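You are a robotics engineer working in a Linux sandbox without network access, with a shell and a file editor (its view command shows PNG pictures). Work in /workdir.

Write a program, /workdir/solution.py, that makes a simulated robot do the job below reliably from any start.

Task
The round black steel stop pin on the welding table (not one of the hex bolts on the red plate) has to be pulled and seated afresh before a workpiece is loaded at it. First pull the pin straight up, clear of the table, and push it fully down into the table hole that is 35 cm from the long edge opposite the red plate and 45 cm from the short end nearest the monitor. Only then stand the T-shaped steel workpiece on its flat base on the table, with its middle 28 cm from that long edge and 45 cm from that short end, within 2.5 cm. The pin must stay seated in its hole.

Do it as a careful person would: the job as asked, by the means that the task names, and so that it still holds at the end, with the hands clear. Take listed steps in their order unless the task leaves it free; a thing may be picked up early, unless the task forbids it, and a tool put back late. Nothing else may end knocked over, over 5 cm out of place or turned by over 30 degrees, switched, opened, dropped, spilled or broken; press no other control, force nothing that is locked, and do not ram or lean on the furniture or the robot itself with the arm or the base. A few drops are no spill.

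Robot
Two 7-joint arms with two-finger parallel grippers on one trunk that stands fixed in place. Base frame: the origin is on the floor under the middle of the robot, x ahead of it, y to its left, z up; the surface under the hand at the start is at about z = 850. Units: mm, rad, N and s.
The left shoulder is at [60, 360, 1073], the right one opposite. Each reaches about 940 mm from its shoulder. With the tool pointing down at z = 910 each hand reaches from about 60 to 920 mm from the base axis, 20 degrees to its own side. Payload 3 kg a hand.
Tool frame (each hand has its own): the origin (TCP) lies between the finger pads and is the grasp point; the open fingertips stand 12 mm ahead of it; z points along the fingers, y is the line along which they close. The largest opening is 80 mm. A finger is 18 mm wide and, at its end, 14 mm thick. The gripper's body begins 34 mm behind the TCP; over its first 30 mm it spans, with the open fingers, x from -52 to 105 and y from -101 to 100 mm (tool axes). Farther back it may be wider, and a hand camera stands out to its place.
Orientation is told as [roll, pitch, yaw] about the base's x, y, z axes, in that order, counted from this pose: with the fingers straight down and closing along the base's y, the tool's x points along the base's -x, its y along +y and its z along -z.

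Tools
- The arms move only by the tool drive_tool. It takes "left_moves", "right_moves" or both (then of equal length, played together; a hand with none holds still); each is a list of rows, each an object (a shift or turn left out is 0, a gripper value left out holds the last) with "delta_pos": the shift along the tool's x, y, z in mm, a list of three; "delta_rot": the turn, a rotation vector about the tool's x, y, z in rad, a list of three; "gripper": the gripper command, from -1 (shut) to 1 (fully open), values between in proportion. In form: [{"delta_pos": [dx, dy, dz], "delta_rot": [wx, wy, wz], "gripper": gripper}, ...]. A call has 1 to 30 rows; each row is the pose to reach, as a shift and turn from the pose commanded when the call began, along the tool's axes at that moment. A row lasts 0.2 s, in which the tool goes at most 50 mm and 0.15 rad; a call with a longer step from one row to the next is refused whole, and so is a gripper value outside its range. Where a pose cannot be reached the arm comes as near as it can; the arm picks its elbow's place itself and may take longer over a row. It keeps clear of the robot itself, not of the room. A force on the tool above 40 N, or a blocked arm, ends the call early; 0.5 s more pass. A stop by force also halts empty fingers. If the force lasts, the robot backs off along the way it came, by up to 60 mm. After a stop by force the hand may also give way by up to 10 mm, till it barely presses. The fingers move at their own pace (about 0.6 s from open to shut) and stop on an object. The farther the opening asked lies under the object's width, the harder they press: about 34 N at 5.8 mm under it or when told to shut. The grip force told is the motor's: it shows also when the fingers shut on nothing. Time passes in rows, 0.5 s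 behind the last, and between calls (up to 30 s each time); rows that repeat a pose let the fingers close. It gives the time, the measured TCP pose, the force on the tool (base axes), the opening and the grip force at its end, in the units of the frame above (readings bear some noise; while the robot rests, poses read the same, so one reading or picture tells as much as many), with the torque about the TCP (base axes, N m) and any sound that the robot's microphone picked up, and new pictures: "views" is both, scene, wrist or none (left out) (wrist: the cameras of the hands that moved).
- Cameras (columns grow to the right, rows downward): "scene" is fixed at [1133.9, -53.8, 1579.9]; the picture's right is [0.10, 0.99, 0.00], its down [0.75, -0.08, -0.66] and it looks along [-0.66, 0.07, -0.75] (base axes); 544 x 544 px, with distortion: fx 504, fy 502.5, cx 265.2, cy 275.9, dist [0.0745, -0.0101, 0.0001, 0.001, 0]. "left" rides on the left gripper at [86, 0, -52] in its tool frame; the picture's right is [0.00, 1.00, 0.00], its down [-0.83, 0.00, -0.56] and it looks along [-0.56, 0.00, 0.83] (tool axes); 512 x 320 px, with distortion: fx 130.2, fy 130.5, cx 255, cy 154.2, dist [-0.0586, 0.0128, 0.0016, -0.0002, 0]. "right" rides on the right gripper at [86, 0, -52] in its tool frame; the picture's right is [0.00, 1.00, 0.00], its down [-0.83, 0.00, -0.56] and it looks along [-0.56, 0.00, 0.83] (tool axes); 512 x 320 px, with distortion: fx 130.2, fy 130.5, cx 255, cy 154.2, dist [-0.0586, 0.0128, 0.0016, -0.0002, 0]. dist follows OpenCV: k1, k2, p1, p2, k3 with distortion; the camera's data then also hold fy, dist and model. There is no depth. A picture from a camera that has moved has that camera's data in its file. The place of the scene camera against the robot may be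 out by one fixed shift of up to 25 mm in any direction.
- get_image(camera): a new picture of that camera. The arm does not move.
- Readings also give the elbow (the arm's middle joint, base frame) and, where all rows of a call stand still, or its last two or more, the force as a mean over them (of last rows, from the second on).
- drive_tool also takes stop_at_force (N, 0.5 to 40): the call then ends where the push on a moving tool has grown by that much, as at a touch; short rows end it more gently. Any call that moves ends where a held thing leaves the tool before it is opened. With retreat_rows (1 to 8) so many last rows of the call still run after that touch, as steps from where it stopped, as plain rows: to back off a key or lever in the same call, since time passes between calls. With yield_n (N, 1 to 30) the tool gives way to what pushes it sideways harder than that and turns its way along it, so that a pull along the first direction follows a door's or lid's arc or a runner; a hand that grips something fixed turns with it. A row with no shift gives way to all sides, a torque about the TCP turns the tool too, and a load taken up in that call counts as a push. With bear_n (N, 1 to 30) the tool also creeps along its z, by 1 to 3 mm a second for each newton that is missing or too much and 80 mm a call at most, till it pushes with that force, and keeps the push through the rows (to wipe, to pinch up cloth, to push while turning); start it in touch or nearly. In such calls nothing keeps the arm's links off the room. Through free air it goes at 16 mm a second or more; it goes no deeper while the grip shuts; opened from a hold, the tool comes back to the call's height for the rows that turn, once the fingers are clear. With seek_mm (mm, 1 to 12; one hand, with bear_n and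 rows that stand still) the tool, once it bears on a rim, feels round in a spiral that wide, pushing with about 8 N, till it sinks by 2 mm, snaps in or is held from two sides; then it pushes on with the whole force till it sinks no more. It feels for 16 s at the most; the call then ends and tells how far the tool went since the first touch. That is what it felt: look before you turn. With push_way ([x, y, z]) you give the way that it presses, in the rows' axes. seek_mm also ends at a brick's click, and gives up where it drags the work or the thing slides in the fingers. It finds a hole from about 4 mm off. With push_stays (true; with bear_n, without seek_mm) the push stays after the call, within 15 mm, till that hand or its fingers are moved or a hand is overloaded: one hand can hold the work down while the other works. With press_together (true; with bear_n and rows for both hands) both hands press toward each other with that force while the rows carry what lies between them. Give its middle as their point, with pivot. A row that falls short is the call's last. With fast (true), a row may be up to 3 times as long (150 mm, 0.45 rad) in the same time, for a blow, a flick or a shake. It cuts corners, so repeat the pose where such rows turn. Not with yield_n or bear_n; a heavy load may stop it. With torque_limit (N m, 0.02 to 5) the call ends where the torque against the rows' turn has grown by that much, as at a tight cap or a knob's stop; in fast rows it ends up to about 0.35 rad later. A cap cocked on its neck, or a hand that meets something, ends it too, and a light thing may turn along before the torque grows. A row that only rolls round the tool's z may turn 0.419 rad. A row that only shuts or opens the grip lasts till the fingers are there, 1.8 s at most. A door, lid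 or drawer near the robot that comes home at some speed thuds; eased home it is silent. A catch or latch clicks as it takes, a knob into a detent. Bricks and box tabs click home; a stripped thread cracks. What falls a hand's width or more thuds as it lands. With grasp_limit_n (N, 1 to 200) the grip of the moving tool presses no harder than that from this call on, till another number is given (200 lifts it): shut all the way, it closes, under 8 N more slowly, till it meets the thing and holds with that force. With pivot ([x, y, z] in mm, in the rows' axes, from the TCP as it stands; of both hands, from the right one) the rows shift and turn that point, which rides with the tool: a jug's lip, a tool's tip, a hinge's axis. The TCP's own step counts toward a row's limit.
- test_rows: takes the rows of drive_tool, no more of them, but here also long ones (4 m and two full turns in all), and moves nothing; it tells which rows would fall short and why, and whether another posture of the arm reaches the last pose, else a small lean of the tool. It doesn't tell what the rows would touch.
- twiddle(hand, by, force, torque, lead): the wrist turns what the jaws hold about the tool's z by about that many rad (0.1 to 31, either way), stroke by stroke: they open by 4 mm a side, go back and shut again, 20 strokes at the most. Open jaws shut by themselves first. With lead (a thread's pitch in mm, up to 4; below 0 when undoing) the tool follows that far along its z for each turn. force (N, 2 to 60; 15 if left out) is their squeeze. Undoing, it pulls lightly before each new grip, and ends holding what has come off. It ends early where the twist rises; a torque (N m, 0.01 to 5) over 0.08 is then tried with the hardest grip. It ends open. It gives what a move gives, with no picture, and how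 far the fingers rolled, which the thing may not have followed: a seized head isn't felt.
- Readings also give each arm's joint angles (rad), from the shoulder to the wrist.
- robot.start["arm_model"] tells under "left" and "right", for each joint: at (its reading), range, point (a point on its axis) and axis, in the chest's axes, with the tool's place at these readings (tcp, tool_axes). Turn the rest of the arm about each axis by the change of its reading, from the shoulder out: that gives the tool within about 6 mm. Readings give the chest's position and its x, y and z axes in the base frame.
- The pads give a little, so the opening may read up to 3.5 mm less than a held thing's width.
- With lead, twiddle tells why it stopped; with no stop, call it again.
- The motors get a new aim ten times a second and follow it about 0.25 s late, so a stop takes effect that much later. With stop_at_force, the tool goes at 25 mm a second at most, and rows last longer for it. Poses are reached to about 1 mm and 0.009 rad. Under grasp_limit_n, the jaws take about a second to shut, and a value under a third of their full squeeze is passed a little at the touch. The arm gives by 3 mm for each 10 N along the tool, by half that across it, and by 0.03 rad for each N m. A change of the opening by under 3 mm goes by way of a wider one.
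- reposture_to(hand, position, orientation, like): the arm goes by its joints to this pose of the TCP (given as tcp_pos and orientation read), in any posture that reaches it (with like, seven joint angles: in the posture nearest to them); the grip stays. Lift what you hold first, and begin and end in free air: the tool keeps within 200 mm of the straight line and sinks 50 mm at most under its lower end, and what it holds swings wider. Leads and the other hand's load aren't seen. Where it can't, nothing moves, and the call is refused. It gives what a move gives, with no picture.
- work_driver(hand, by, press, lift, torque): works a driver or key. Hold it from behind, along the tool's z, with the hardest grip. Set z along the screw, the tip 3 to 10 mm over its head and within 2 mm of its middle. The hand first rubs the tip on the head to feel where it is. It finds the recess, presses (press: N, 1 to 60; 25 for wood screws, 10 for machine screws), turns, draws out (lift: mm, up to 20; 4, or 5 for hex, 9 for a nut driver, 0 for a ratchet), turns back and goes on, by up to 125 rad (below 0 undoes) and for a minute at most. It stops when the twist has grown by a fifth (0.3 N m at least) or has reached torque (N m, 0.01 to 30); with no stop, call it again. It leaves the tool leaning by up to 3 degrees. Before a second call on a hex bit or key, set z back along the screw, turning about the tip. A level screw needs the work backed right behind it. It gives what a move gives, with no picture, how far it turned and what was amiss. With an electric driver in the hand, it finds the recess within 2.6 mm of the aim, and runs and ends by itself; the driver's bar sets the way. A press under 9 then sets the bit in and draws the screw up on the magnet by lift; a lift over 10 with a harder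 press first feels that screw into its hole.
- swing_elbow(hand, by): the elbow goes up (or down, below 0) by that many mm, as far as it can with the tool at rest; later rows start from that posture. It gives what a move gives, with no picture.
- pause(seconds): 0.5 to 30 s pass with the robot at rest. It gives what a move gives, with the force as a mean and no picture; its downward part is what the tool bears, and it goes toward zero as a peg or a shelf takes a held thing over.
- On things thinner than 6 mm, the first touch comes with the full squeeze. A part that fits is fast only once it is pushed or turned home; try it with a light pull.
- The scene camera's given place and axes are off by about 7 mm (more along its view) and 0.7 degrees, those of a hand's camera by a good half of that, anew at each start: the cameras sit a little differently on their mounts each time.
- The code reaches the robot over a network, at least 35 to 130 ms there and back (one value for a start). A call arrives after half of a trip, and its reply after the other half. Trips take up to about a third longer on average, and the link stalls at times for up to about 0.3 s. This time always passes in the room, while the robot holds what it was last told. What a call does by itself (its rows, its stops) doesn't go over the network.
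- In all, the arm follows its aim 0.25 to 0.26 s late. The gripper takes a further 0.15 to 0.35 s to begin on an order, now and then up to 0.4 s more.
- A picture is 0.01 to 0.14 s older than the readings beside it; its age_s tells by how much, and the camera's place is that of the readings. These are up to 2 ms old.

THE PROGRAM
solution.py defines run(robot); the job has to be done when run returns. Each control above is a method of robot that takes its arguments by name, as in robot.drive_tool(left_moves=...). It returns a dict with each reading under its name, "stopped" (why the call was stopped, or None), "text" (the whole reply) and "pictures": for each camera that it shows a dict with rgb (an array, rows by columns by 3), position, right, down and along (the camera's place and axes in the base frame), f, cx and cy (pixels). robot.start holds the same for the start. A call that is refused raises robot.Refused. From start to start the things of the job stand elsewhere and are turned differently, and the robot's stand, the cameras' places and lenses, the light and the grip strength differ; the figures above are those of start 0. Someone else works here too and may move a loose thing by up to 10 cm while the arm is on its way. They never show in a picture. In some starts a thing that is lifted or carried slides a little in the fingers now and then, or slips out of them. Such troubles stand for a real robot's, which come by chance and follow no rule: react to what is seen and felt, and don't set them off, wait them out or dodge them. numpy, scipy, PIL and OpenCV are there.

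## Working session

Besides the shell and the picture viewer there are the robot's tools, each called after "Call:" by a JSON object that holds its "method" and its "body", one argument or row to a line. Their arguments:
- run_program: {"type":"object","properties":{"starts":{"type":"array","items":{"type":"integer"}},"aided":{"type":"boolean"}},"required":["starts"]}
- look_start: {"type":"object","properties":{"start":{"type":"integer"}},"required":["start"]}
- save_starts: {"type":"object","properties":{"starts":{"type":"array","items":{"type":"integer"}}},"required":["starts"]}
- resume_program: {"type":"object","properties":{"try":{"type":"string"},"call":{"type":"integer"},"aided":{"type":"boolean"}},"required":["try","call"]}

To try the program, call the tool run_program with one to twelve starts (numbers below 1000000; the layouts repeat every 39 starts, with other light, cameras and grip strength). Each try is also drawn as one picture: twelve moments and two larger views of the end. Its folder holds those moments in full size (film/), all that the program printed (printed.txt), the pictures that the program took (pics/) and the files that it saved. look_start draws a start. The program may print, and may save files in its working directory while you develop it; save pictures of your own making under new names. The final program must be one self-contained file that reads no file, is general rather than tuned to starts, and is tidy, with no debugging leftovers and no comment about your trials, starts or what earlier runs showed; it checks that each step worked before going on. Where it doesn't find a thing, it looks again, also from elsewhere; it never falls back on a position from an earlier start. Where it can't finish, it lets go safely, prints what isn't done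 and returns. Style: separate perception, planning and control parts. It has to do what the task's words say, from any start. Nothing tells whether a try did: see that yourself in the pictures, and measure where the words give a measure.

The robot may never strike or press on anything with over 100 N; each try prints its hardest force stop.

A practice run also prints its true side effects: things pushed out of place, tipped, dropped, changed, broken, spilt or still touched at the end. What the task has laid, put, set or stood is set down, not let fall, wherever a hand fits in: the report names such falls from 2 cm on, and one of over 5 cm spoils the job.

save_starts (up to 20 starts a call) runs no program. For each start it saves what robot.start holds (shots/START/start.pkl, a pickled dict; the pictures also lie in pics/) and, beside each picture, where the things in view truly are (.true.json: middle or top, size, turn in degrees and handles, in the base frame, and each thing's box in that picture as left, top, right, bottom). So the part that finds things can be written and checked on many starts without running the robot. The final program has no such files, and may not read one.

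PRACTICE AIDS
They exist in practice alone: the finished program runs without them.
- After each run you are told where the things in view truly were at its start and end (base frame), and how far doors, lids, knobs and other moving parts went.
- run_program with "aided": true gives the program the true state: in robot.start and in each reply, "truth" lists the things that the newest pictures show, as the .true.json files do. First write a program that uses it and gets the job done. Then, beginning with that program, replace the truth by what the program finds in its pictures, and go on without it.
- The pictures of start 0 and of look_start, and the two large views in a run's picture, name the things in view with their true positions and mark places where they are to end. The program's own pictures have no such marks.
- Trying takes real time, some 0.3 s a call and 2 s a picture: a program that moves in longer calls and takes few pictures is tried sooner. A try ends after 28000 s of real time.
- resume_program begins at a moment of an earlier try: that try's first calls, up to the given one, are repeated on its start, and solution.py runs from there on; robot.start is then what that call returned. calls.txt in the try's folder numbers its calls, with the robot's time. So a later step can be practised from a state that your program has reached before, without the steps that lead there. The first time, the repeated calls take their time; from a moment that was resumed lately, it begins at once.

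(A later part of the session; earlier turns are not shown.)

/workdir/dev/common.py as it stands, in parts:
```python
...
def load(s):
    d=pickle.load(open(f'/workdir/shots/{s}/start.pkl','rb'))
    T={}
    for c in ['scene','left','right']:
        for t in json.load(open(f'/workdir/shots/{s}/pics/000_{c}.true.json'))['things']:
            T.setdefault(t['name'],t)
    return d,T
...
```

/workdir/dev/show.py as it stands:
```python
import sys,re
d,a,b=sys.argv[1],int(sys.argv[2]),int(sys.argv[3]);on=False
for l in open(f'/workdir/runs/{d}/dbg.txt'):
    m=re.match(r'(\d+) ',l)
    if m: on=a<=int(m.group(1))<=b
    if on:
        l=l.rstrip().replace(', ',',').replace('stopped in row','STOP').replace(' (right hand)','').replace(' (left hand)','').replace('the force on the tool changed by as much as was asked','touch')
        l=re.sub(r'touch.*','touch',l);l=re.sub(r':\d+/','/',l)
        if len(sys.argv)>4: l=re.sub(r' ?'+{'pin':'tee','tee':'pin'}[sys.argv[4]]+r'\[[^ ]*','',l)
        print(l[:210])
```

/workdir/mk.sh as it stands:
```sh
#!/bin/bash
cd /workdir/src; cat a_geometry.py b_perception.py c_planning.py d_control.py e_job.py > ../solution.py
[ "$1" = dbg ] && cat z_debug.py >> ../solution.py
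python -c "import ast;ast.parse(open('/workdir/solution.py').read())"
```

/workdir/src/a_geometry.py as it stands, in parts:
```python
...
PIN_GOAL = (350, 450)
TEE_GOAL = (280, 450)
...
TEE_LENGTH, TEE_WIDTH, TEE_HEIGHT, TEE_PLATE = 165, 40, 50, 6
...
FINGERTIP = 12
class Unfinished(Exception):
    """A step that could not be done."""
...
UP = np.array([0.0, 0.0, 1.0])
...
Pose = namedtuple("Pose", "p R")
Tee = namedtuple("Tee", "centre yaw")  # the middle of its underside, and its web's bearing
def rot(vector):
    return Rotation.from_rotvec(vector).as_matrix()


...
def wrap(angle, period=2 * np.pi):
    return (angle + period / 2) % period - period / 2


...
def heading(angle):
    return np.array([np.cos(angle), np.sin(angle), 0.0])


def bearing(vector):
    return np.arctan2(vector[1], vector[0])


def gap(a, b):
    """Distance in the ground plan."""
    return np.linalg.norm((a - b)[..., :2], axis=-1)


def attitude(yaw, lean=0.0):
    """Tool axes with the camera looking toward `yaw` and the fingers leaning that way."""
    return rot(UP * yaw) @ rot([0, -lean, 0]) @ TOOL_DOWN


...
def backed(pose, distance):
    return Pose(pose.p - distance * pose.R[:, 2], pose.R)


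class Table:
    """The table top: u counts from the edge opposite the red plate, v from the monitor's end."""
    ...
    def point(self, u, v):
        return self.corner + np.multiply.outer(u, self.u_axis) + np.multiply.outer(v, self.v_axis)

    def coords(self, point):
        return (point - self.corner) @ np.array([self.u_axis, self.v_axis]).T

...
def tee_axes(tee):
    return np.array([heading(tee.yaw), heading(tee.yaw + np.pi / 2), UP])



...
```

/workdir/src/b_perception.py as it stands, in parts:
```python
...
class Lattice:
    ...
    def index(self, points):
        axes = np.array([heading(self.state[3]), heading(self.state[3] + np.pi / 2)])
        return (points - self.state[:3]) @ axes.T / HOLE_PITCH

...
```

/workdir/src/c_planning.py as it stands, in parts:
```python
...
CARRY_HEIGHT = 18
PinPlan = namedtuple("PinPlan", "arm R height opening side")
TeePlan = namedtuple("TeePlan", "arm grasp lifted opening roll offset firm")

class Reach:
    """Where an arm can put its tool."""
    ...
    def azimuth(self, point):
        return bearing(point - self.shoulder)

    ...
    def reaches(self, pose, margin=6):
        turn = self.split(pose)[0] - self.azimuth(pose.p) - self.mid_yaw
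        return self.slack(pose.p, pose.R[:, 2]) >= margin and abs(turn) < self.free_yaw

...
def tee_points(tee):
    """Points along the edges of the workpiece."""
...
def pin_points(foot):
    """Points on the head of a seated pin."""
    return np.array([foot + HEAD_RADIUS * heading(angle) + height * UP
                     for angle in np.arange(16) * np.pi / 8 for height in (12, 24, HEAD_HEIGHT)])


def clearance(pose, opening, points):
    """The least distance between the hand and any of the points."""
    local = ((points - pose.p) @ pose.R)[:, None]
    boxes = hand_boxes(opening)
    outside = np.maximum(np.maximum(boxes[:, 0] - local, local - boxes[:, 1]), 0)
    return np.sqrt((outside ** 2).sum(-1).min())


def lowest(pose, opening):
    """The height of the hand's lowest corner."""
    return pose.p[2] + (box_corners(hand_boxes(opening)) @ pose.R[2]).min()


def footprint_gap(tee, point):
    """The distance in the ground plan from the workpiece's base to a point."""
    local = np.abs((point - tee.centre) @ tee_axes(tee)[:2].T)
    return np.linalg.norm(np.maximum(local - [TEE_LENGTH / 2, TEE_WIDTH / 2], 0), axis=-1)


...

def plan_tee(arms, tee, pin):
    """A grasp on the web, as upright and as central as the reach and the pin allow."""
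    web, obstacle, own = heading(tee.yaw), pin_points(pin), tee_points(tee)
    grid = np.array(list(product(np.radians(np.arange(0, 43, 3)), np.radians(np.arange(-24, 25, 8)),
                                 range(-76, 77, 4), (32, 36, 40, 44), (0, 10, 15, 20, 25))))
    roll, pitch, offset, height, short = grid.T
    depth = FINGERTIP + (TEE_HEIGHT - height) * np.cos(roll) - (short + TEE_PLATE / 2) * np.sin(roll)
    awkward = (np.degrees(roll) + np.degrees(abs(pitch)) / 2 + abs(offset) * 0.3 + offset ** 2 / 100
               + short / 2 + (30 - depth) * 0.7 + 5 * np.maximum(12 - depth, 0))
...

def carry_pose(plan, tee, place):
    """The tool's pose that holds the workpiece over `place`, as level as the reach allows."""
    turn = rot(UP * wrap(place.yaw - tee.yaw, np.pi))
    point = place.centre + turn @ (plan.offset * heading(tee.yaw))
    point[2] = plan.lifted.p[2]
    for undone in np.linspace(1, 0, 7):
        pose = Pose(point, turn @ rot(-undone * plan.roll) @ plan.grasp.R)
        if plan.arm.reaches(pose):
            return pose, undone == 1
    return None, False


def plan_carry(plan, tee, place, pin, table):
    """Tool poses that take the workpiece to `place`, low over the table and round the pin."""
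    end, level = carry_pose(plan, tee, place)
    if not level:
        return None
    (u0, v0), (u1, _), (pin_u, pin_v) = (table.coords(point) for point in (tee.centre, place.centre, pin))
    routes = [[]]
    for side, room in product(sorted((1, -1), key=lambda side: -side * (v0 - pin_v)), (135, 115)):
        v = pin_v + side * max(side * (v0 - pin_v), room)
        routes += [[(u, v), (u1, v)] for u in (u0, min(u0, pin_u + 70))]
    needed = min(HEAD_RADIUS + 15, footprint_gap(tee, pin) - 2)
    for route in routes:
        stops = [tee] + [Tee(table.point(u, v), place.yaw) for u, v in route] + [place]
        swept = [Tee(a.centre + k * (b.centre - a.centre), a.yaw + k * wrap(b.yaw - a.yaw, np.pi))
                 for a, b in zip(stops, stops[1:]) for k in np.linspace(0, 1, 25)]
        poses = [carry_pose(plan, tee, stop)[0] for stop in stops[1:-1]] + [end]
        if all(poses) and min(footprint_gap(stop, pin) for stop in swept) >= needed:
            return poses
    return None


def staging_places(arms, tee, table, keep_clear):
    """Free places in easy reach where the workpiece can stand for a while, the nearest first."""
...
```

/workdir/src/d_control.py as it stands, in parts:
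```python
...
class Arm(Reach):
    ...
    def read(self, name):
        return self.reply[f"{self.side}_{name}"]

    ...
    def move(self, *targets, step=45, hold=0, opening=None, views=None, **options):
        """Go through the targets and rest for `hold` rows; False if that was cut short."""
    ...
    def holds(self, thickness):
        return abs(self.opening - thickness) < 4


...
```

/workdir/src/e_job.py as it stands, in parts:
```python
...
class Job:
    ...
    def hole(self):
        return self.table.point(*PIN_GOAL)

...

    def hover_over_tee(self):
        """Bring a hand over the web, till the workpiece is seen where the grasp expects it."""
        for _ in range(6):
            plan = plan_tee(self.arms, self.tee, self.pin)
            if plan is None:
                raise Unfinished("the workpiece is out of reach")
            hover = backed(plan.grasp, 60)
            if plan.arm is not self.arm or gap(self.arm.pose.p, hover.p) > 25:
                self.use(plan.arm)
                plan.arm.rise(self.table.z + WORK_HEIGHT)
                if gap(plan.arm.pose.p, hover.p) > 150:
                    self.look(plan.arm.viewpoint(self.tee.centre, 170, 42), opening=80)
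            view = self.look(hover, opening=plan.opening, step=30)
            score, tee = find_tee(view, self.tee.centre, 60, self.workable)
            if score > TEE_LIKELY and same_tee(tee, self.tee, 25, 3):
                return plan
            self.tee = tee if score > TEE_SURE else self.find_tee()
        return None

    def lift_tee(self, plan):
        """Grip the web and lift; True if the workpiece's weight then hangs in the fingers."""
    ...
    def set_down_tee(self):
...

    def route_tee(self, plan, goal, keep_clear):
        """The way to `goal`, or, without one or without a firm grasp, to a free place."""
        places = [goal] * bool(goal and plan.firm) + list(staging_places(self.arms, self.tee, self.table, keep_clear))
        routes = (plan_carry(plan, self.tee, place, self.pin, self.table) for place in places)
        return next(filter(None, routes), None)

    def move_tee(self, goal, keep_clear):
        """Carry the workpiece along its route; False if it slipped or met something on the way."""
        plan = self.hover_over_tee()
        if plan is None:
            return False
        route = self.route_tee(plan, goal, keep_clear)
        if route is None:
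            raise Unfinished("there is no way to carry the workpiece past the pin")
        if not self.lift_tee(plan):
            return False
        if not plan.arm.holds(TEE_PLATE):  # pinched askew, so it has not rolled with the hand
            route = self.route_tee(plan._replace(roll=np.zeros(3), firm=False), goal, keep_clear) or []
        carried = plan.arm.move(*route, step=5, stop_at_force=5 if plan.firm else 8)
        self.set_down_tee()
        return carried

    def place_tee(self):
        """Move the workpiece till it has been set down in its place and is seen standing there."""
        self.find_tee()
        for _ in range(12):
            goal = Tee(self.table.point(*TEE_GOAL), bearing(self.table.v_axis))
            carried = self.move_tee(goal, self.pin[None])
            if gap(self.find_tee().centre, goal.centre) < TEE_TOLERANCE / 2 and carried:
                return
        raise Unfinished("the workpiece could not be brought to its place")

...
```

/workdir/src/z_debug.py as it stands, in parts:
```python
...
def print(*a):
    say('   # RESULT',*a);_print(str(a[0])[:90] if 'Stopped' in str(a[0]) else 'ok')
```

```bash
cd /workdir/dev && cat data.py | head -20; cat > t_near.py <<'E'
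from data import *
S=pickle.load(open('../shots/0/start.pkl','rb'));arms=[Reach(S,s) for s in('left','right')]
rng=np.random.default_rng(1);n=0
while n<40:
    hx,hy=rng.choice([750,800]),rng.choice([-50,0,50,100])
    table=Table(np.array([hx-350,hy+450,850.]),heading(0),heading(-np.pi/2));hole=table.point(*PIN_GOAL)
    tee=Tee(hole+[rng.uniform(-60,90),rng.uniform(-120,120),0],np.radians(90+rng.uniform(-8,8)))
    g=footprint_gap(tee,hole)
    if not 12.5<g<35: continue
    n+=1;t=time.time();p=plan_tee(arms,tee,hole);t=time.time()-t
    goal=Tee(table.point(*TEE_GOAL),bearing(table.v_axis))
    if not p: print((tee.centre-hole).round(),'gap %.0f'%g,None);continue
    r=plan_carry(p,tee,goal,hole,table)
    st=next(filter(None,(plan_carry(p,tee,pl,hole,table) for pl in staging_places(arms,tee,table,hole[None]))),None)
    loc=tee_axes(tee)@(p.grasp.p-tee.centre)
    print((tee.centre-hole)[:2].round(),'gap %.0f'%g,p.arm is arms[0],'roll %.0f'%np.degrees(np.linalg.norm(p.roll)),loc.round(),'open',p.opening,'firm',p.firm,'route',r and len(r),'stage',st and len(st),'%.1fs'%t)
E
OMP_NUM_THREADS=1 timeout 500 python t_near.py
```

```text
import sys,glob,pickle,time,os
sys.path.insert(0,'/workdir/dev')
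for f in('a_geometry','b_perception','c_planning'): exec(open(f'/workdir/src/{f}.py').read())
def logs(*pats):
    for pat in pats:
        for d in sorted(glob.glob(f'/workdir/runs/{pat}')):
            if os.path.exists(d+'/log.pkl'): yield d.split('/')[-1],pickle.load(open(d+'/log.pkl','rb'))
def truth_of(log):
    T={}
    for _,_,r in log[:4]:
        for t in r.get('truth',[]): T.setdefault(t['name'],t)
    return T
def true_table(T):
    a=-heading(np.radians(T['welding table']['yaw']));b=np.cross(a,UP)
    return Table(np.array([*T['welding table']['centre'][:2],850.])-500*a-750*b,a,b)
def mkview(side,r,mounts):
    R=Rotation.from_euler('xyz',r[side+'_orientation']).as_matrix()@TOOL_DOWN
    return View(r['pictures'][side],mounts[side],(Pose(np.array(r[side+'_tcp_pos']),R),r[side+'_gripper_width']))
[49. 10.] gap 28 True roll 6 [20. -0. 32.] open 44 firm True route 3 stage 3 1.5s
[ 35. -29.] gap 13 False roll 6 [-4. -0. 32.] open 60 firm True route 3 stage 3 2.8s
[54. 47.] gap 29 True roll 15 [ 4.  0. 32.] open 70 firm True route 3 stage 3 0.2s
[ 58. -49.] gap 34 False roll 21 [-0. 10. 32.] open 60 firm True route 3 stage 3 1.0s
[-38. 112.] gap 35 True roll 0 [ 0.  0. 32.] open 44 firm True route 3 stage 1 0.2s
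[ 14. 113.] gap 31 True roll 0 [ 0.  0. 32.] open 44 firm True route 3 stage 1 0.2s
[31. 73.] gap 14 True roll 0 [ 0.  0. 32.] open 44 firm True route 3 stage 1 0.2s
[50. 24.] gap 28 True roll 0 [ 4. -0. 32.] open 28 firm True route 3 stage 1 0.2s
[ -22. -102.] gap 22 True roll 0 [ 0.  0. 32.] open 44 firm True route 3 stage 1 0.2s
[ 48. -54.] gap 33 False roll 9 [ 0.  0. 32.] open 60 firm True route 3 stage 3 2.1s
[-34. -74.] gap 15 False roll 0 [ 0.  0. 32.] open 44 firm True route 1 stage 1 0.2s
[ -6. -98.] gap 15 False roll 0 [ 0.  0. 32.] open 44 firm True route 3 stage 1 0.9s
[38. 26.] gap 14 True roll 9 [ 4.  0. 32.] open 60 firm True route 3 stage 3 0.3s
[ 43. -82.] gap 25 False roll 0 [ 0.  0. 32.] open 44 firm True route 3 stage 1 0.3s
[-48. -68.] gap 26 False roll 0 [ 0.  0. 32.] open 44 firm True route 1 stage 1 0.2s
[ 33. -92.] gap 24 True roll 15 [ 0.  0. 32.] open 70 firm True route None stage None 0.2s
[-46.  32.] gap 25 True roll 0 [ 0.  0. 32.] open 44 firm True route 1 stage 1 0.2s
[ 44. -81.] gap 34 False roll 3 [ 0.  0. 32.] open 44 firm True route 3 stage 1 0.3s
[ 26. 112.] gap 30 True roll 0 [ 0.  0. 32.] open 44 firm True route 3 stage 1 0.2s
[-52. -27.] gap 32 True roll 0 [-4.  0. 32.] open 28 firm True route 1 stage 1 0.2s
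[  28. -104.] gap 27 False roll 0 [ 0.  0. 32.] open 44 firm True route 3 stage 1 0.2s
[-48. -55.] gap 29 False roll 0 [ 0.  0. 32.] open 44 firm True route 1 stage 1 0.2s
[-41.  74.] gap 14 True roll 0 [ 0.  0. 32.] open 44 firm True route 1 stage 1 0.2s
[ 34. -73.] gap 19 False roll 3 [ 0.  0. 32.] open 44 firm True route 3 stage 3 1.6s
[ 57. -53.] gap 30 False roll 12 [ 0.  0. 32.] open 70 firm True route 3 stage 3 1.9s
[33. -0.] gap 13 True roll 15 [32.  0. 32.] open 70 firm False route None stage None 19.8s
[-52.  79.] gap 25 True roll 0 [ 0.  0. 32.] open 44 firm True route 1 stage 1 0.2s
[ 40. -81.] gap 21 True roll 3 [ 0.  0. 32.] open 44 firm True route 3 stage 3 0.2s
[ 35. -29.] gap 13 False roll 0 [-4.  0. 32.] open 70 firm True route 3 stage 1 0.4s
[-45.  -6.] gap 25 False roll 0 [-8.  0. 32.] open 28 firm True route 1 stage 1 4.1s
[ -7. 114.] gap 30 True roll 0 [ 0.  0. 32.] open 44 firm True route 3 stage 1 0.2s
[-54. -98.] gap 33 False roll 0 [ 0.  0. 32.] open 44 firm True route 1 stage 1 0.2s
[49. 88.] gap 21 True roll 3 [ 0.  0. 32.] open 44 firm True route 3 stage 1 0.2s
[-36. -54.] gap 15 False roll 0 [ 0.  0. 32.] open 44 firm True route 1 stage 1 0.2s
[-30. -95.] gap 15 True roll 0 [ 0.  0. 32.] open 44 firm True route None stage 1 0.2s
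[-27. -80.] gap 16 True roll 0 [ 0.  0. 32.] open 44 firm True route 1 stage 1 0.2s
[48. 73.] gap 24 True roll 6 [ 0.  0. 32.] open 60 firm True route 3 stage 3 0.2s
[-45. -30.] gap 25 True roll 0 [-4. -0. 32.] open 44 firm True route 1 stage 1 0.2s
[-40.  70.] gap 16 True roll 0 [ 0.  0. 32.] open 44 firm True route 1 stage 1 0.2s
[-47. -31.] gap 25 False roll 0 [ 0.  0. 32.] open 44 firm True route 1 stage 1 0.2s
```

```bash
cd /workdir && cat > dev/ed.py <<'E'
def sub(f,a,b):
    f='/workdir/src/'+f;s=open(f).read();assert s.count(a)==1,(f,a,s.count(a));open(f,'w').write(s.replace(a,b))
E
cd dev && python - <<'E'
from ed import sub
P='c_planning.py';J='e_job.py'
s=open('/workdir/src/'+P).read()
a=s.index('def plan_tee(');b=s.index('def carry_pose(')
s=s[:a]+'''def plan_grasp(arm, tee, pin):
    """A grasp on the web, as upright and as central as the reach and the pin allow."""
    web, obstacle, own = heading(tee.yaw), pin_points(pin), tee_points(tee)
    grid = np.array(list(product(np.radians(np.arange(0, 43, 3)), np.radians(np.arange(-24, 25, 8)),
                                 range(-76, 77, 4), (32, 36, 40, 44), (0, 10, 15, 20, 25))))
    roll, pitch, offset, height, short = grid.T
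    depth = FINGERTIP + (TEE_HEIGHT - height) * np.cos(roll) - (short + TEE_PLATE / 2) * np.sin(roll)
    outward = np.cross(UP, web)
    outward *= np.sign(outward @ (tee.centre - arm.shoulder))
    roll_axis = np.cross(outward, UP)
    tilts = rot(np.outer(roll, roll_axis)) @ rot(np.outer(pitch, outward))
    points = tee.centre + np.outer(offset, web) + np.outer(height, UP) - np.outer(short, outward)
    slack = arm.slack(points, -tilts[:, :, 2])
    costs = (np.degrees(roll) + np.degrees(abs(pitch)) / 2 + abs(offset) * 0.3 + offset ** 2 / 100
             + short / 2 + (30 - depth) * 0.7 + 5 * np.maximum(12 - depth, 0) - np.minimum(slack, 60) / 30)
    usable = np.flatnonzero((slack >= 3) & (depth >= 6))
    best = None
    for i in usable[np.argsort(costs[usable])]:
        if best and costs[i] >= best.cost:
            break
        for yaw, opening in product((tee.yaw, tee.yaw + np.pi), (44, 28, 60, 70)):
            grasp = Pose(points[i], tilts[i] @ attitude(yaw))
            shutting = np.linspace(opening, TEE_PLATE, 3)
            room = min(clearance(grasp, opening, own), *(clearance(grasp, w, obstacle) for w in shutting))
            cost = costs[i] + abs(wrap(yaw - arm.azimuth(grasp.p))) + 1.5 * max(0, 12 - room)
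            if room < 4 or lowest(grasp, opening) < tee.centre[2] + 2 or best and cost >= best.cost:
                continue
            lifted = Pose(grasp.p + CARRY_HEIGHT * UP + np.sin(roll[i]) * (12 * UP - 50 * outward), grasp.R)
            if all(arm.reaches(pose, 2) for pose in (grasp, lifted, backed(grasp, 60))):
                firm = abs(offset[i]) <= 30 and depth[i] >= 17
                best = TeePlan(cost, arm, grasp, lifted, opening, roll[i] * roll_axis, offset[i], firm)
    return best


'''+s[b:]
s=s.replace('"arm grasp lifted opening roll offset firm"','"cost arm grasp lifted opening roll offset firm"')
s=s.replace("""        routes += [[(u, v), (u1, v)] for u in (u0, min(u0, pin_u + 70))]
""","""        routes += [[(u, v), (u1, v)] for u in (u0, min(u0, pin_u + 70))]
        routes += [[(u, v0), (u, v), (u1, v)] for u in [u0 + 18 * np.sign(u0 - pin_u)]]
""")
s+='''

def plan_route(plan, tee, goal, pin, keep_clear, table):
    """The way to `goal`, or, without one or without a firm grasp, to a free place."""
    places = [goal] * bool(goal and plan.firm) + list(staging_places(plan.arm, tee, table, keep_clear))
    return next(filter(None, (plan_carry(plan, tee, place, pin, table) for place in places)), None)


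def plan_tee(arms, tee, goal, pin, keep_clear, table):
    """The best grasp from which the workpiece can be carried on."""
    plans = sorted(filter(None, (plan_grasp(arm, tee, pin) for arm in arms)), key=lambda plan: plan.cost)
    return next((plan for plan in plans if plan_route(plan, tee, goal, pin, keep_clear, table)), None)
'''
open('/workdir/src/'+P,'w').write(s)
E
sed -n '/^def staging_places/,/yield place/p' ../src/c_planning.py
```

```text
def staging_places(arms, tee, table, keep_clear):
    """Free places in easy reach where the workpiece can stand for a while, the nearest first."""
    u, v = table.coords(tee.centre)
    shifts = sorted(product(range(-200, 101, 25), range(-200, 201, 25)), key=lambda shift: np.hypot(*shift))
    for du, dv in shifts:
        place = Tee(table.point(u + du, v + dv), bearing(table.v_axis))
        inside = 150 < u + du < 650 and 120 < v + dv < 850
        if inside and footprint_gap(place, keep_clear).min() > 75 and any(
                arm.reaches(Pose(place.centre + 60 * UP, attitude(arm.azimuth(place.centre))), 25)
                for arm in arms):
            yield place
```

```bash
cd /workdir/dev && python - <<'E'
from ed import sub
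P='c_planning.py';J='e_job.py'
s=open('/workdir/src/'+P).read()
s=s[:s.index('def staging_places(')]+'''def staging_places(arm, tee, table, keep_clear):
    """Free places in easy reach where the workpiece can stand for a while, the nearest first."""
    u, v = table.coords(tee.centre)
    for du, dv in sorted(product(range(-200, 101, 25), range(-200, 201, 25)), key=np.linalg.norm):
        place = Tee(table.point(u + du, v + dv), bearing(table.v_axis))
        above = Pose(place.centre + 60 * UP, attitude(arm.azimuth(place.centre)))
        inside = 150 < u + du < 650 and 120 < v + dv < 850
        if inside and footprint_gap(place, keep_clear).min() > 75 and arm.reaches(above, 25):
            yield place


def plan_route(plan, tee, places, pin, table):
    """The way to the first of the places that the workpiece can be carried to."""
    return next(filter(None, (plan_carry(plan, tee, place, pin, table) for place in places)), None)


def plan_tee(arms, tee, goal, pin, keep_clear, table):
    """A grasp and a route: to `goal`, or, without one or without a firm grasp, to a free place."""
    plans = sorted(filter(None, (plan_grasp(arm, tee, pin) for arm in arms)), key=lambda plan: plan.cost)
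    options = [(plan, [goal]) for plan in plans if goal and plan.firm]
    options += [(plan, staging_places(plan.arm, tee, table, keep_clear)) for plan in plans]
    for plan, places in options:
        route = plan_route(plan, tee, places, pin, table)
        if route:
            return plan._replace(route=route)
    return None
'''
s=s.replace('TeePlan = namedtuple("TeePlan", "cost arm grasp lifted opening roll offset firm")','TeePlan = namedtuple("TeePlan", "cost arm grasp lifted opening roll offset firm route", defaults=[None])')
open('/workdir/src/'+P,'w').write(s)
sub(J,"def hover_over_tee(self):","def hover_over_tee(self, goal, keep_clear):")
sub(J,"""            plan = plan_tee(self.arms, self.tee, self.pin)
            if plan is None:
                raise Unfinished("the workpiece is out of reach")
""","""            plan = plan_tee(self.arms, self.tee, goal, self.pin, keep_clear, self.table)
            if plan is None:
                raise Unfinished("the workpiece is out of reach or cannot be carried past the pin")
""")
s=open('/workdir/src/'+J).read()
a=s.index('    def route_tee(');b=s.index('    def place_tee(')
s=s[:a]+'''    def move_tee(self, goal, keep_clear):
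        """Carry the workpiece along its route; False if it slipped or met something on the way."""
        plan = self.hover_over_tee(goal, keep_clear)
        if plan is None or not self.lift_tee(plan):
            return False
        route = plan.route
        if not plan.arm.holds(TEE_PLATE):  # pinched askew, so it has not rolled with the hand
            places = staging_places(plan.arm, self.tee, self.table, keep_clear)
            route = plan_route(plan._replace(roll=np.zeros(3)), self.tee, places, self.pin, self.table) or []
        carried = plan.arm.move(*route, step=5, stop_at_force=5 if plan.firm else 8)
        self.set_down_tee()
        return carried

'''+s[b:]
open('/workdir/src/'+J,'w').write(s)
E
cat > t_near.py <<'E'
from data import *
S=pickle.load(open('../shots/0/start.pkl','rb'));arms=[Reach(S,s) for s in('left','right')]
rng=np.random.default_rng(int(sys.argv[1]));n=0;T=[]
while n<int(sys.argv[2]):
    hx,hy=rng.choice([750,800]),rng.choice([-50,0,50,100])
    table=Table(np.array([hx-350,hy+450,850.]),heading(0),heading(-np.pi/2));hole=table.point(*PIN_GOAL)
    tee=Tee(hole+[rng.uniform(-60,90),rng.uniform(-120,120),0],np.radians(90+rng.uniform(-8,8)))
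    g=footprint_gap(tee,hole)
    if not 12.5<g<35: continue
    goal=Tee(table.point(*TEE_GOAL),bearing(table.v_axis))
    n+=1;t=time.time();p=plan_tee(arms,tee,goal,hole,hole[None],table);t=time.time()-t;T.append(t)
    if not p: print(hx,hy,(tee.centre-hole).round(),'gap %.0f'%g,None,'%.1fs'%t);continue
    loc=tee_axes(tee)@(p.grasp.p-tee.centre);direct=gap(p.route[-1].p,goal.centre)<35
    if not direct or t>8: print(hx,hy,(tee.centre-hole)[:2].round(),'gap %.0f'%g,p.arm is arms[0],'roll %.0f'%np.degrees(np.linalg.norm(p.roll)),loc.round(),'open',p.opening,'firm',p.firm,'route',len(p.route),direct,'%.1fs'%t)
print(np.percentile(T,[50,90,100]))
E
(OMP_NUM_THREADS=1 timeout 500 python t_near.py 1 40 > /tmp/n1 &  OMP_NUM_THREADS=1 timeout 500 python t_near.py 2 40 > /tmp/n2; wait); cat /tmp/n1 /tmp/n2
```

```text
800 100 [49. 10.] gap 28 True roll 6 [20. -0. 32.] open 44 firm True route 3 True 10.9s
750 100 [50. 24.] gap 28 True roll 0 [ 4. -0. 32.] open 28 firm True route 3 True 13.1s
800 50 [38. 26.] gap 14 True roll 9 [ 4.  0. 32.] open 60 firm True route 3 True 10.0s
800 100 [ 33. -92.] gap 24 False roll 18 [-4.  0. 32.] open 70 firm True route 1 False 2.7s
800 0 [33. -0.] gap 13 False roll 6 [-36.   0.  32.] open 28 firm False route 3 False 28.4s
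[ 0.79713356  7.64408021 28.39133549]
800 0 [39. 15.] gap 17 True roll 15 [16. -0. 32.] open 70 firm True route 3 True 13.1s
800 0 [ 40. -19.] gap 20 False roll 15 [-16.   0.  32.] open 70 firm True route 3 True 11.2s
800 0 [33.  1.] gap 13 True roll 6 [36.  0. 32.] open 44 firm False route 3 False 24.0s
750 50 [42. -2.] gap 21 True roll 3 [-28.  -0.  32.] open 44 firm True route 3 True 10.9s
800 50 [35. -3.] gap 14 True roll 15 [-24.  -0.  32.] open 70 firm True route 3 True 20.9s
750 -50 [ 49. -94.] gap 25 False roll 0 [ 0.  0. 32.] open 44 firm True route 3 True 8.2s
800 0 [44. -8.] gap 24 False roll 15 [-28.  -0.  32.] open 70 firm True route 3 True 20.9s
[ 1.54607928 11.42516062 23.96231341]
```

```bash
cd /workdir && echo '[{"tag":"carry/feel","below":2,"nth":1,"at":[0.05,0.8],"w":[27,31],"rows":[4,7]}]' > inject.json && ./mk.sh dbg
```

```text
(no output)
```

Call:
{"method": "run_program", "body": {
  "starts": [150,153,154,155,156,157],
  "aided": true
}}

```text
start 150: the program ran to its end; ended at 284 s after 97 calls; force stops 0; side effects: none; picture: runs/023_start150/film.png
truly, at the start (base frame, mm): steel stop pin middle [800.0, 250.0, 855.0], turned 180.0 degrees; fifth row seventh column table hole top [800.0, 50.0, 824.0], turned 180.0 degrees; tacked steel tee middle [850.0, -12.0, 875.0], turned 180.0 degrees; welding table middle [950.0, -250.0, 425.0], turned 180.0 degrees
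truly, at the end (base frame, mm): steel stop pin middle [800.0, 50.0, 855.0], turned -177.0 degrees; fifth row seventh column table hole top [800.0, 50.0, 824.0], turned 180.0 degrees; tacked steel tee middle [731.0, 51.0, 875.0], turned 180.0 degrees; welding table middle [950.0, -250.0, 425.0], turned 180.0 degrees; pliers handle middle [575.0, -599.0, 856.0], turned to -0.0 degrees (shut 24.0, open 0.0); welding pliers middle [591.0, -626.0, 857.0], turned -173.0 degrees
truly, parts that move: pliers handle turns from 24 (shut) to 0 (open) degrees: -0 at the start, -0 to -0 on the way, -0 at the end
ok

start 153: the program ran to its end; ended at 224 s after 79 calls; force stops 0; side effects: none; picture: runs/023_start153/film.png
truly, at the start (base frame, mm): steel stop pin middle [750.0, 250.0, 855.0], turned 180.0 degrees; fifth row seventh column table hole top [750.0, 50.0, 824.0], turned 180.0 degrees; tacked steel tee middle [814.0, -96.0, 875.0], turned 180.0 degrees; welding table middle [900.0, -250.0, 425.0], turned 180.0 degrees
truly, at the end (base frame, mm): steel stop pin middle [750.0, 50.0, 855.0], turned -178.0 degrees; fifth row seventh column table hole top [750.0, 50.0, 824.0], turned 180.0 degrees; tacked steel tee middle [680.0, 49.0, 875.0], turned -180.0 degrees; welding table middle [900.0, -250.0, 425.0], turned 180.0 degrees
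ok

start 154: the program ran to its end; ended at 270 s after 100 calls; force stops 0; side effects: none; picture: runs/023_start154/film.png
truly, at the start (base frame, mm): steel stop pin middle [750.0, 300.0, 855.0], turned 180.0 degrees; fifth row seventh column table hole top [750.0, 100.0, 824.0], turned 180.0 degrees; tacked steel tee middle [807.0, -223.0, 875.0], turned 180.0 degrees; welding table middle [900.0, -200.0, 425.0], turned 180.0 degrees
truly, at the end (base frame, mm): steel stop pin middle [750.0, 100.0, 855.0], turned -174.0 degrees; fifth row seventh column table hole top [750.0, 100.0, 824.0], turned 180.0 degrees; tacked steel tee middle [680.0, 100.0, 875.0], turned -180.0 degrees; welding table middle [900.0, -200.0, 425.0], turned 180.0 degrees
ok

start 155: the program ran to its end; ended at 148 s after 50 calls; force stops 0; side effects: stop pin was not pressed home; picture: runs/023_start155/film.png
truly, at the start (base frame, mm): steel stop pin middle [750.0, 200.0, 855.0], turned -180.0 degrees; fifth row seventh column table hole top [750.0, 0.0, 824.0], turned -180.0 degrees; tacked steel tee middle [792.0, -115.0, 875.0], turned -180.0 degrees; welding table middle [900.0, -300.0, 425.0], turned -180.0 degrees
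truly, at the end (base frame, mm): steel stop pin middle [800.0, 53.0, 863.0], turned -114.0 degrees; fifth row seventh column table hole top [750.0, 0.0, 824.0], turned -180.0 degrees; tacked steel tee middle [792.0, -115.0, 875.0], turned -180.0 degrees; welding table middle [900.0, -300.0, 425.0], turned -180.0 degrees; pliers handle middle [526.0, -792.0, 856.0], turned to -0.0 degrees (shut 24.0, open 0.0); welding pliers middle [542.0, -819.0, 857.0], turned -173.0 degrees
truly, parts that move: pliers handle turns from 24 (shut) to 0 (open) degrees: -0 at the start, -0 to -0 on the way, -0 at the end
Stopped: the pin was not found. Not done: seat the pin in its hole; stand the workpiece in

start 156: the program ran to its end; ended at 191 s after 67 calls; force stops 0; side effects: none; picture: runs/023_start156/film.png
truly, at the start (base frame, mm): steel stop pin middle [750.0, 250.0, 855.0], turned 180.0 degrees; fifth row seventh column table hole top [750.0, 50.0, 824.0], turned 180.0 degrees; tacked steel tee middle [696.0, -260.0, 875.0], turned 180.0 degrees; welding table middle [900.0, -250.0, 425.0], turned 180.0 degrees
truly, at the end (base frame, mm): steel stop pin middle [750.0, 50.0, 855.0], turned -178.0 degrees; fifth row seventh column table hole top [750.0, 50.0, 824.0], turned 180.0 degrees; tacked steel tee middle [681.0, 49.0, 875.0], turned -180.0 degrees; welding table middle [900.0, -250.0, 425.0], turned 180.0 degrees
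ok

start 157: the program ran to its end; ended at 267 s after 90 calls; force stops 0; side effects: stop pin was not pressed home; picture: runs/023_start157/film.png
truly, at the start (base frame, mm): steel stop pin middle [750.0, 200.0, 855.0], turned 180.0 degrees; fifth row seventh column table hole top [750.0, 0.0, 824.0], turned 180.0 degrees; tacked steel tee middle [841.0, -31.0, 875.0], turned 180.0 degrees; welding table middle [900.0, -300.0, 425.0], turned 180.0 degrees
truly, at the end (base frame, mm): steel stop pin middle [774.0, 134.0, 863.0], turned 146.0 degrees; fifth row seventh column table hole top [750.0, 0.0, 824.0], turned 180.0 degrees; tacked steel tee middle [645.0, -21.0, 875.0], turned -180.0 degrees; welding table middle [900.0, -300.0, 425.0], turned 180.0 degrees; pliers handle middle [525.0, -684.0, 856.0], turned to -0.0 degrees (shut 24.0, open 0.0); welding pliers middle [541.0, -711.0, 857.0], turned -173.0 degrees
truly, parts that move: pliers handle turns from 24 (shut) to 0 (open) degrees: -0 at the start, -0 to -0 on the way, -0 at the end
Stopped: the pin was not found. Not done: seat the pin in its hole; stand the workpiece in
```

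```bash
cd /workdir && for s in 150 153 154 155 156 157; do n=$(grep -A1 INJECT runs/023_start$s/dbg.txt | tail -1 | cut -d' ' -f1); echo "== $s"; python dev/show.py 023_start$s $((n-1)) $((n+12)) pin | grep -v straighten | cut -c1-170; done
```

```text
== 150
23 l seat/carry/feel 74.1 [799.4,249.4,914.7] [0.002,-0.047,-0.136] F [-0.2,-0.4,-1.8] w 24.4 32.4 | pin[800,249,898],-180.0,0 |
   # INJECT row 12 of 30 w 30.1 for 6
24 l seat/carry/feel 76.2 [799.2,221.4,914.9] [0.002,-0.047,-0.136] F [-0.3,-0.7,0.1] w 25.8 0.4 | pin[799,221,881],-172.0,0 | STOP 7: touch
25 l move_pin/seat/carry 78.1 [799.2,221.7,915.0] [0.002,-0.047,-0.136] F [0.1,-0.5,0.2] w 24.5 31.9 | pin[799,221,881],-172.0,1 |
26 l carry/touch
27 l seat/carry/touch
28 l carry/touch
29 l seat/carry/touch
30 l carry/touch
31 l carry/touch
32 l seat/carry/feel 92.2 [799.8,223.7,924.3] [-0.002,-0.047,-0.136] F [0.2,0.2,-1.5] w 24.3 31.3 | pin[800,223,898],-176.0,1 |
33 l seat/carry/feel 98.8 [801.2,73.2,923.5] [0.007,-0.05,-0.136] F [0.0,0.9,-0.5] w 24.3 31.4 | pin[801,73,898],-176.0,0 |
34 l seat/carry/feel 100.5 [801.4,48.1,923.2] [0.007,-0.05,-0.136] F [0.8,0.2,-1.5] w 24.3 31.0 | pin[801,48,897],-176.0,0 |
35 l carry/settle/travel 101.3 [801.5,48.1,923.5] [0.007,-0.05,-0.136] F [0.1,-0.1,-1.8] w 24.3 31.5 | pin[801,48,898],-176.0,0 |
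36 l carry/settle/travel 102.3 [799.7,49.5,924.7] [-0.005,-0.054,-0.135] F [-0.6,0.7,-1.6] w 24.3 30.9 | pin[800,49,899],-176.0,1 |
== 153
20 l seat/carry/feel 69.2 [750.7,251.1,916.3] [-0.002,-0.004,-0.166] F [-0.2,-0.2,-1.6] w 24.5 20.5 | pin[751,251,900],-180.0,1 |
   # INJECT row 9 of 30 w 29.5 for 5
21 l seat/carry/feel 72.0 [749.3,202.7,916.3] [-0.002,-0.004,-0.166] F [0.0,0.7,0.3] w 29.4 0.0 | pin[751,201,881],-176.0,0 | STOP 12: touch
22 l move_pin/seat/carry 74.0 [749.4,203.0,916.3] [0.0,-0.004,-0.166] F [0.3,-0.1,0.0] w 24.2 20.5 | pin[751,202,881],-177.0,1 |
23 l carry/touch
24 l seat/carry/touch
25 l carry/touch
26 l seat/carry/touch
27 l carry/touch
28 l carry/touch
29 l seat/carry/feel 87.9 [749.6,205.3,912.1] [-0.003,0.003,-0.164] F [-0.2,-0.1,-1.4] w 24.5 20.4 | pin[751,205,898],-178.0,0 |
30 l seat/carry/feel 94.5 [750.0,58.5,912.9] [-0.003,0.003,-0.166] F [1.0,0.5,-1.9] w 24.5 20.8 | pin[751,58,899],-178.0,0 |
31 l seat/carry/feel 95.4 [749.9,49.1,913.1] [-0.003,0.003,-0.164] F [-0.6,-0.6,-1.8] w 24.5 20.8 | pin[752,49,899],-178.0,0 |
32 l carry/settle/travel 96.2 [750.0,49.1,913.3] [-0.003,0.003,-0.164] F [0.0,-0.2,-2.1] w 24.5 21.0 | pin[752,49,899],-178.0,0 |
33 l enter/touch
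== 154
22 l seat/carry/feel 71.7 [747.6,300.1,913.2] [-0.004,-0.005,-0.098] F [-0.3,-0.0,-1.8] w 24.6 22.0 | pin[749,300,897],-179.0,1 |
   # INJECT row 21 of 30 w 27.0 for 4
23 l seat/carry/feel 77.1 [747.0,188.3,914.7] [-0.004,-0.005,-0.098] F [-0.1,-0.4,0.7] w 26.8 0.0 | pin[749,188,881],-180.0,2 | STOP 24: touch
24 l move_pin/seat/carry 79.1 [747.4,189.1,914.6] [-0.004,-0.005,-0.098] F [-0.2,-0.0,0.3] w 24.4 22.3 | pin[749,189,881],-180.0,1 |
25 l carry/touch
26 l seat/carry/touch
27 l carry/touch
28 l seat/carry/touch
29 l carry/touch
30 l carry/touch
31 l seat/carry/feel 93.3 [746.7,189.5,912.2] [0.003,-0.003,-0.097] F [0.1,-0.0,0.2] w 24.6 21.3 | pin[747,189,883],-174.0,1 |
32 l seat/carry/feel 94.9 [746.6,174.1,913.4] [0.003,-0.003,-0.097] F [-0.1,-0.5,0.6] w 26.4 0.1 | pin[748,176,881],-175.0,2 | STOP 5: touch
33 l move_pin/seat/carry 96.8 [746.6,174.2,913.4] [0.002,-0.005,-0.097] F [-0.1,0.0,2.2] w 24.4 22.0 | pin[748,175,881],-175.0,3 |
34 l carry/touch
35 l seat/carry/touch
== 155
21 l seat/carry/feel 67.7 [750.4,200.7,919.4] [0.001,-0.101,-0.222] F [-0.0,0.3,-1.8] w 24.4 42.2 | pin[750,201,898],180.0,0 |
   # INJECT row 9 of 30 w 29.3 for 6
22 l seat/carry/feel 70.5 [750.5,154.4,919.9] [0.001,-0.099,-0.222] F [0.0,0.0,0.1] w 29.5 0.2 | pin[749,157,881],175.0,0 | STOP 11: touch
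23 l move_pin/seat/carry 72.6 [749.7,153.9,919.8] [0.001,-0.099,-0.222] F [0.2,0.2,0.1] w 23.9 42.1 | pin[749,156,881],175.0,3 |
24 l carry/touch
25 l seat/carry/touch
26 l carry/touch
27 l seat/carry/touch
28 l carry/touch
29 l carry/touch
30 l seat/carry/feel 86.4 [750.0,156.1,919.9] [-0.002,-0.11,-0.222] F [0.2,-0.1,-1.9] w 24.2 41.5 | pin[748,157,899],178.0,0 |
31 l seat/carry/feel 91.5 [749.4,52.4,919.8] [-0.002,-0.11,-0.222] F [-0.3,-0.6,-0.2] w 0.0 28.4 | pin[800,53,863],-114.0,90 | STOP 23: the held thing left the tool; the 
32 l move_pin/seat/carry 93.3 [749.5,53.0,919.9] [-0.002,-0.11,-0.222] F [-0.0,-0.1,-0.2] w 0.0 28.2 | pin[800,53,863],-114.0,90 |
33 l seat/carry/feel 94.4 [749.6,52.9,919.9] [0.002,-0.103,-0.221] F [-0.1,0.5,-0.2] w 0.0 28.7 | pin[800,53,863],-114.0,90 |
34 l move_pin/release/grip 96.0 [749.6,52.9,919.9] [0.002,-0.103,-0.221] F [0.1,0.0,0.1] w 44.6 0.1 | pin[800,53,863],-114.0,90 |
== 156
21 l seat/carry/feel 70.0 [752.3,249.4,912.6] [0.0,-0.004,-0.162] F [-0.0,0.3,-1.8] w 24.6 27.8 | pin[750,250,898],-180.0,0 |
   # INJECT row 22 of 30 w 27.7 for 6
22 l seat/carry/feel 75.5 [753.1,138.3,912.8] [-0.002,-0.004,-0.162] F [-0.4,0.6,1.3] w 27.5 0.1 | pin[751,140,881],-179.0,0 | STOP 25: touch
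23 l move_pin/seat/carry 77.6 [753.1,138.5,912.9] [0.0,-0.004,-0.162] F [0.1,0.1,0.3] w 24.2 27.2 | pin[751,140,881],-179.0,1 |
24 l carry/touch
25 l seat/carry/touch
26 l carry/touch
27 l seat/carry/touch
28 l carry/touch
29 l carry/touch
30 l seat/carry/feel 91.2 [751.7,138.6,911.5] [-0.002,-0.004,-0.162] F [-0.1,0.2,-1.5] w 24.3 27.7 | pin[750,139,898],-178.0,1 |
31 l seat/carry/feel 95.4 [752.2,49.3,911.8] [-0.002,-0.004,-0.162] F [-0.5,0.3,-1.8] w 24.3 28.1 | pin[750,50,898],-178.0,1 |
32 l carry/settle/travel 96.2 [752.2,49.3,912.2] [-0.002,-0.004,-0.162] F [0.3,0.1,-1.7] w 24.3 27.9 | pin[750,50,899],-178.0,1 |
33 l enter/touch
34 l enter/hook/travel 102.3 [752.4,49.4,899.7] [-0.002,-0.002,-0.154] F [-0.1,-0.5,-2.3] w 24.3 28.1 | pin[750,50,886],-178.0,1 |
== 157
19 l seat/carry/feel 60.5 [751.2,200.5,914.8] [0.002,0.0,0.047] F [0.1,0.0,-1.4] w 24.7 42.3 | pin[751,200,899],180.0,0 |
   # INJECT row 15 of 30 w 29.7 for 5
20 l seat/carry/feel 64.8 [751.2,119.5,915.1] [0.0,-0.002,0.047] F [-0.6,0.5,0.1] w 29.6 0.1 | pin[752,119,881],-179.0,0 | STOP 18: touch
21 l move_pin/seat/carry 67.0 [751.4,119.7,915.1] [0.002,-0.002,0.047] F [0.0,-0.2,0.2] w 24.5 42.3 | pin[752,119,881],-179.0,1 |
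22 l carry/touch
23 l seat/carry/touch
24 l carry/touch
25 l seat/carry/touch
26 l carry/touch
27 l carry/touch
28 l seat/carry/feel 79.7 [749.0,120.0,929.9] [0.002,-0.004,0.042] F [0.1,-0.1,-1.8] w 23.7 41.8 | pin[747,121,888],172.0,2 |
29 l seat/carry/feel 81.7 [749.0,93.6,929.4] [0.002,-0.005,0.042] F [-0.5,-0.3,0.2] w 23.9 0.1 | pin[774,133,863],148.0,87 | STOP 7: touch
30 l move_pin/seat/carry 83.5 [749.0,93.7,929.2] [0.002,-0.004,0.042] F [0.0,-0.1,-0.1] w 0.0 31.1 | pin[774,134,863],146.0,90 |
31 l seat/carry/feel 84.7 [749.3,93.9,928.7] [-0.002,0.009,0.042] F [-0.1,-0.2,0.0] w 0.0 31.2 | pin[774,134,863],146.0,90 |
32 l move_pin/release/grip 86.3 [749.3,93.9,928.7] [-0.002,0.009,0.042] F [0.1,-0.0,-0.1] w 43.4 0.1 | pin[774,134,863],146.0,90 |
```

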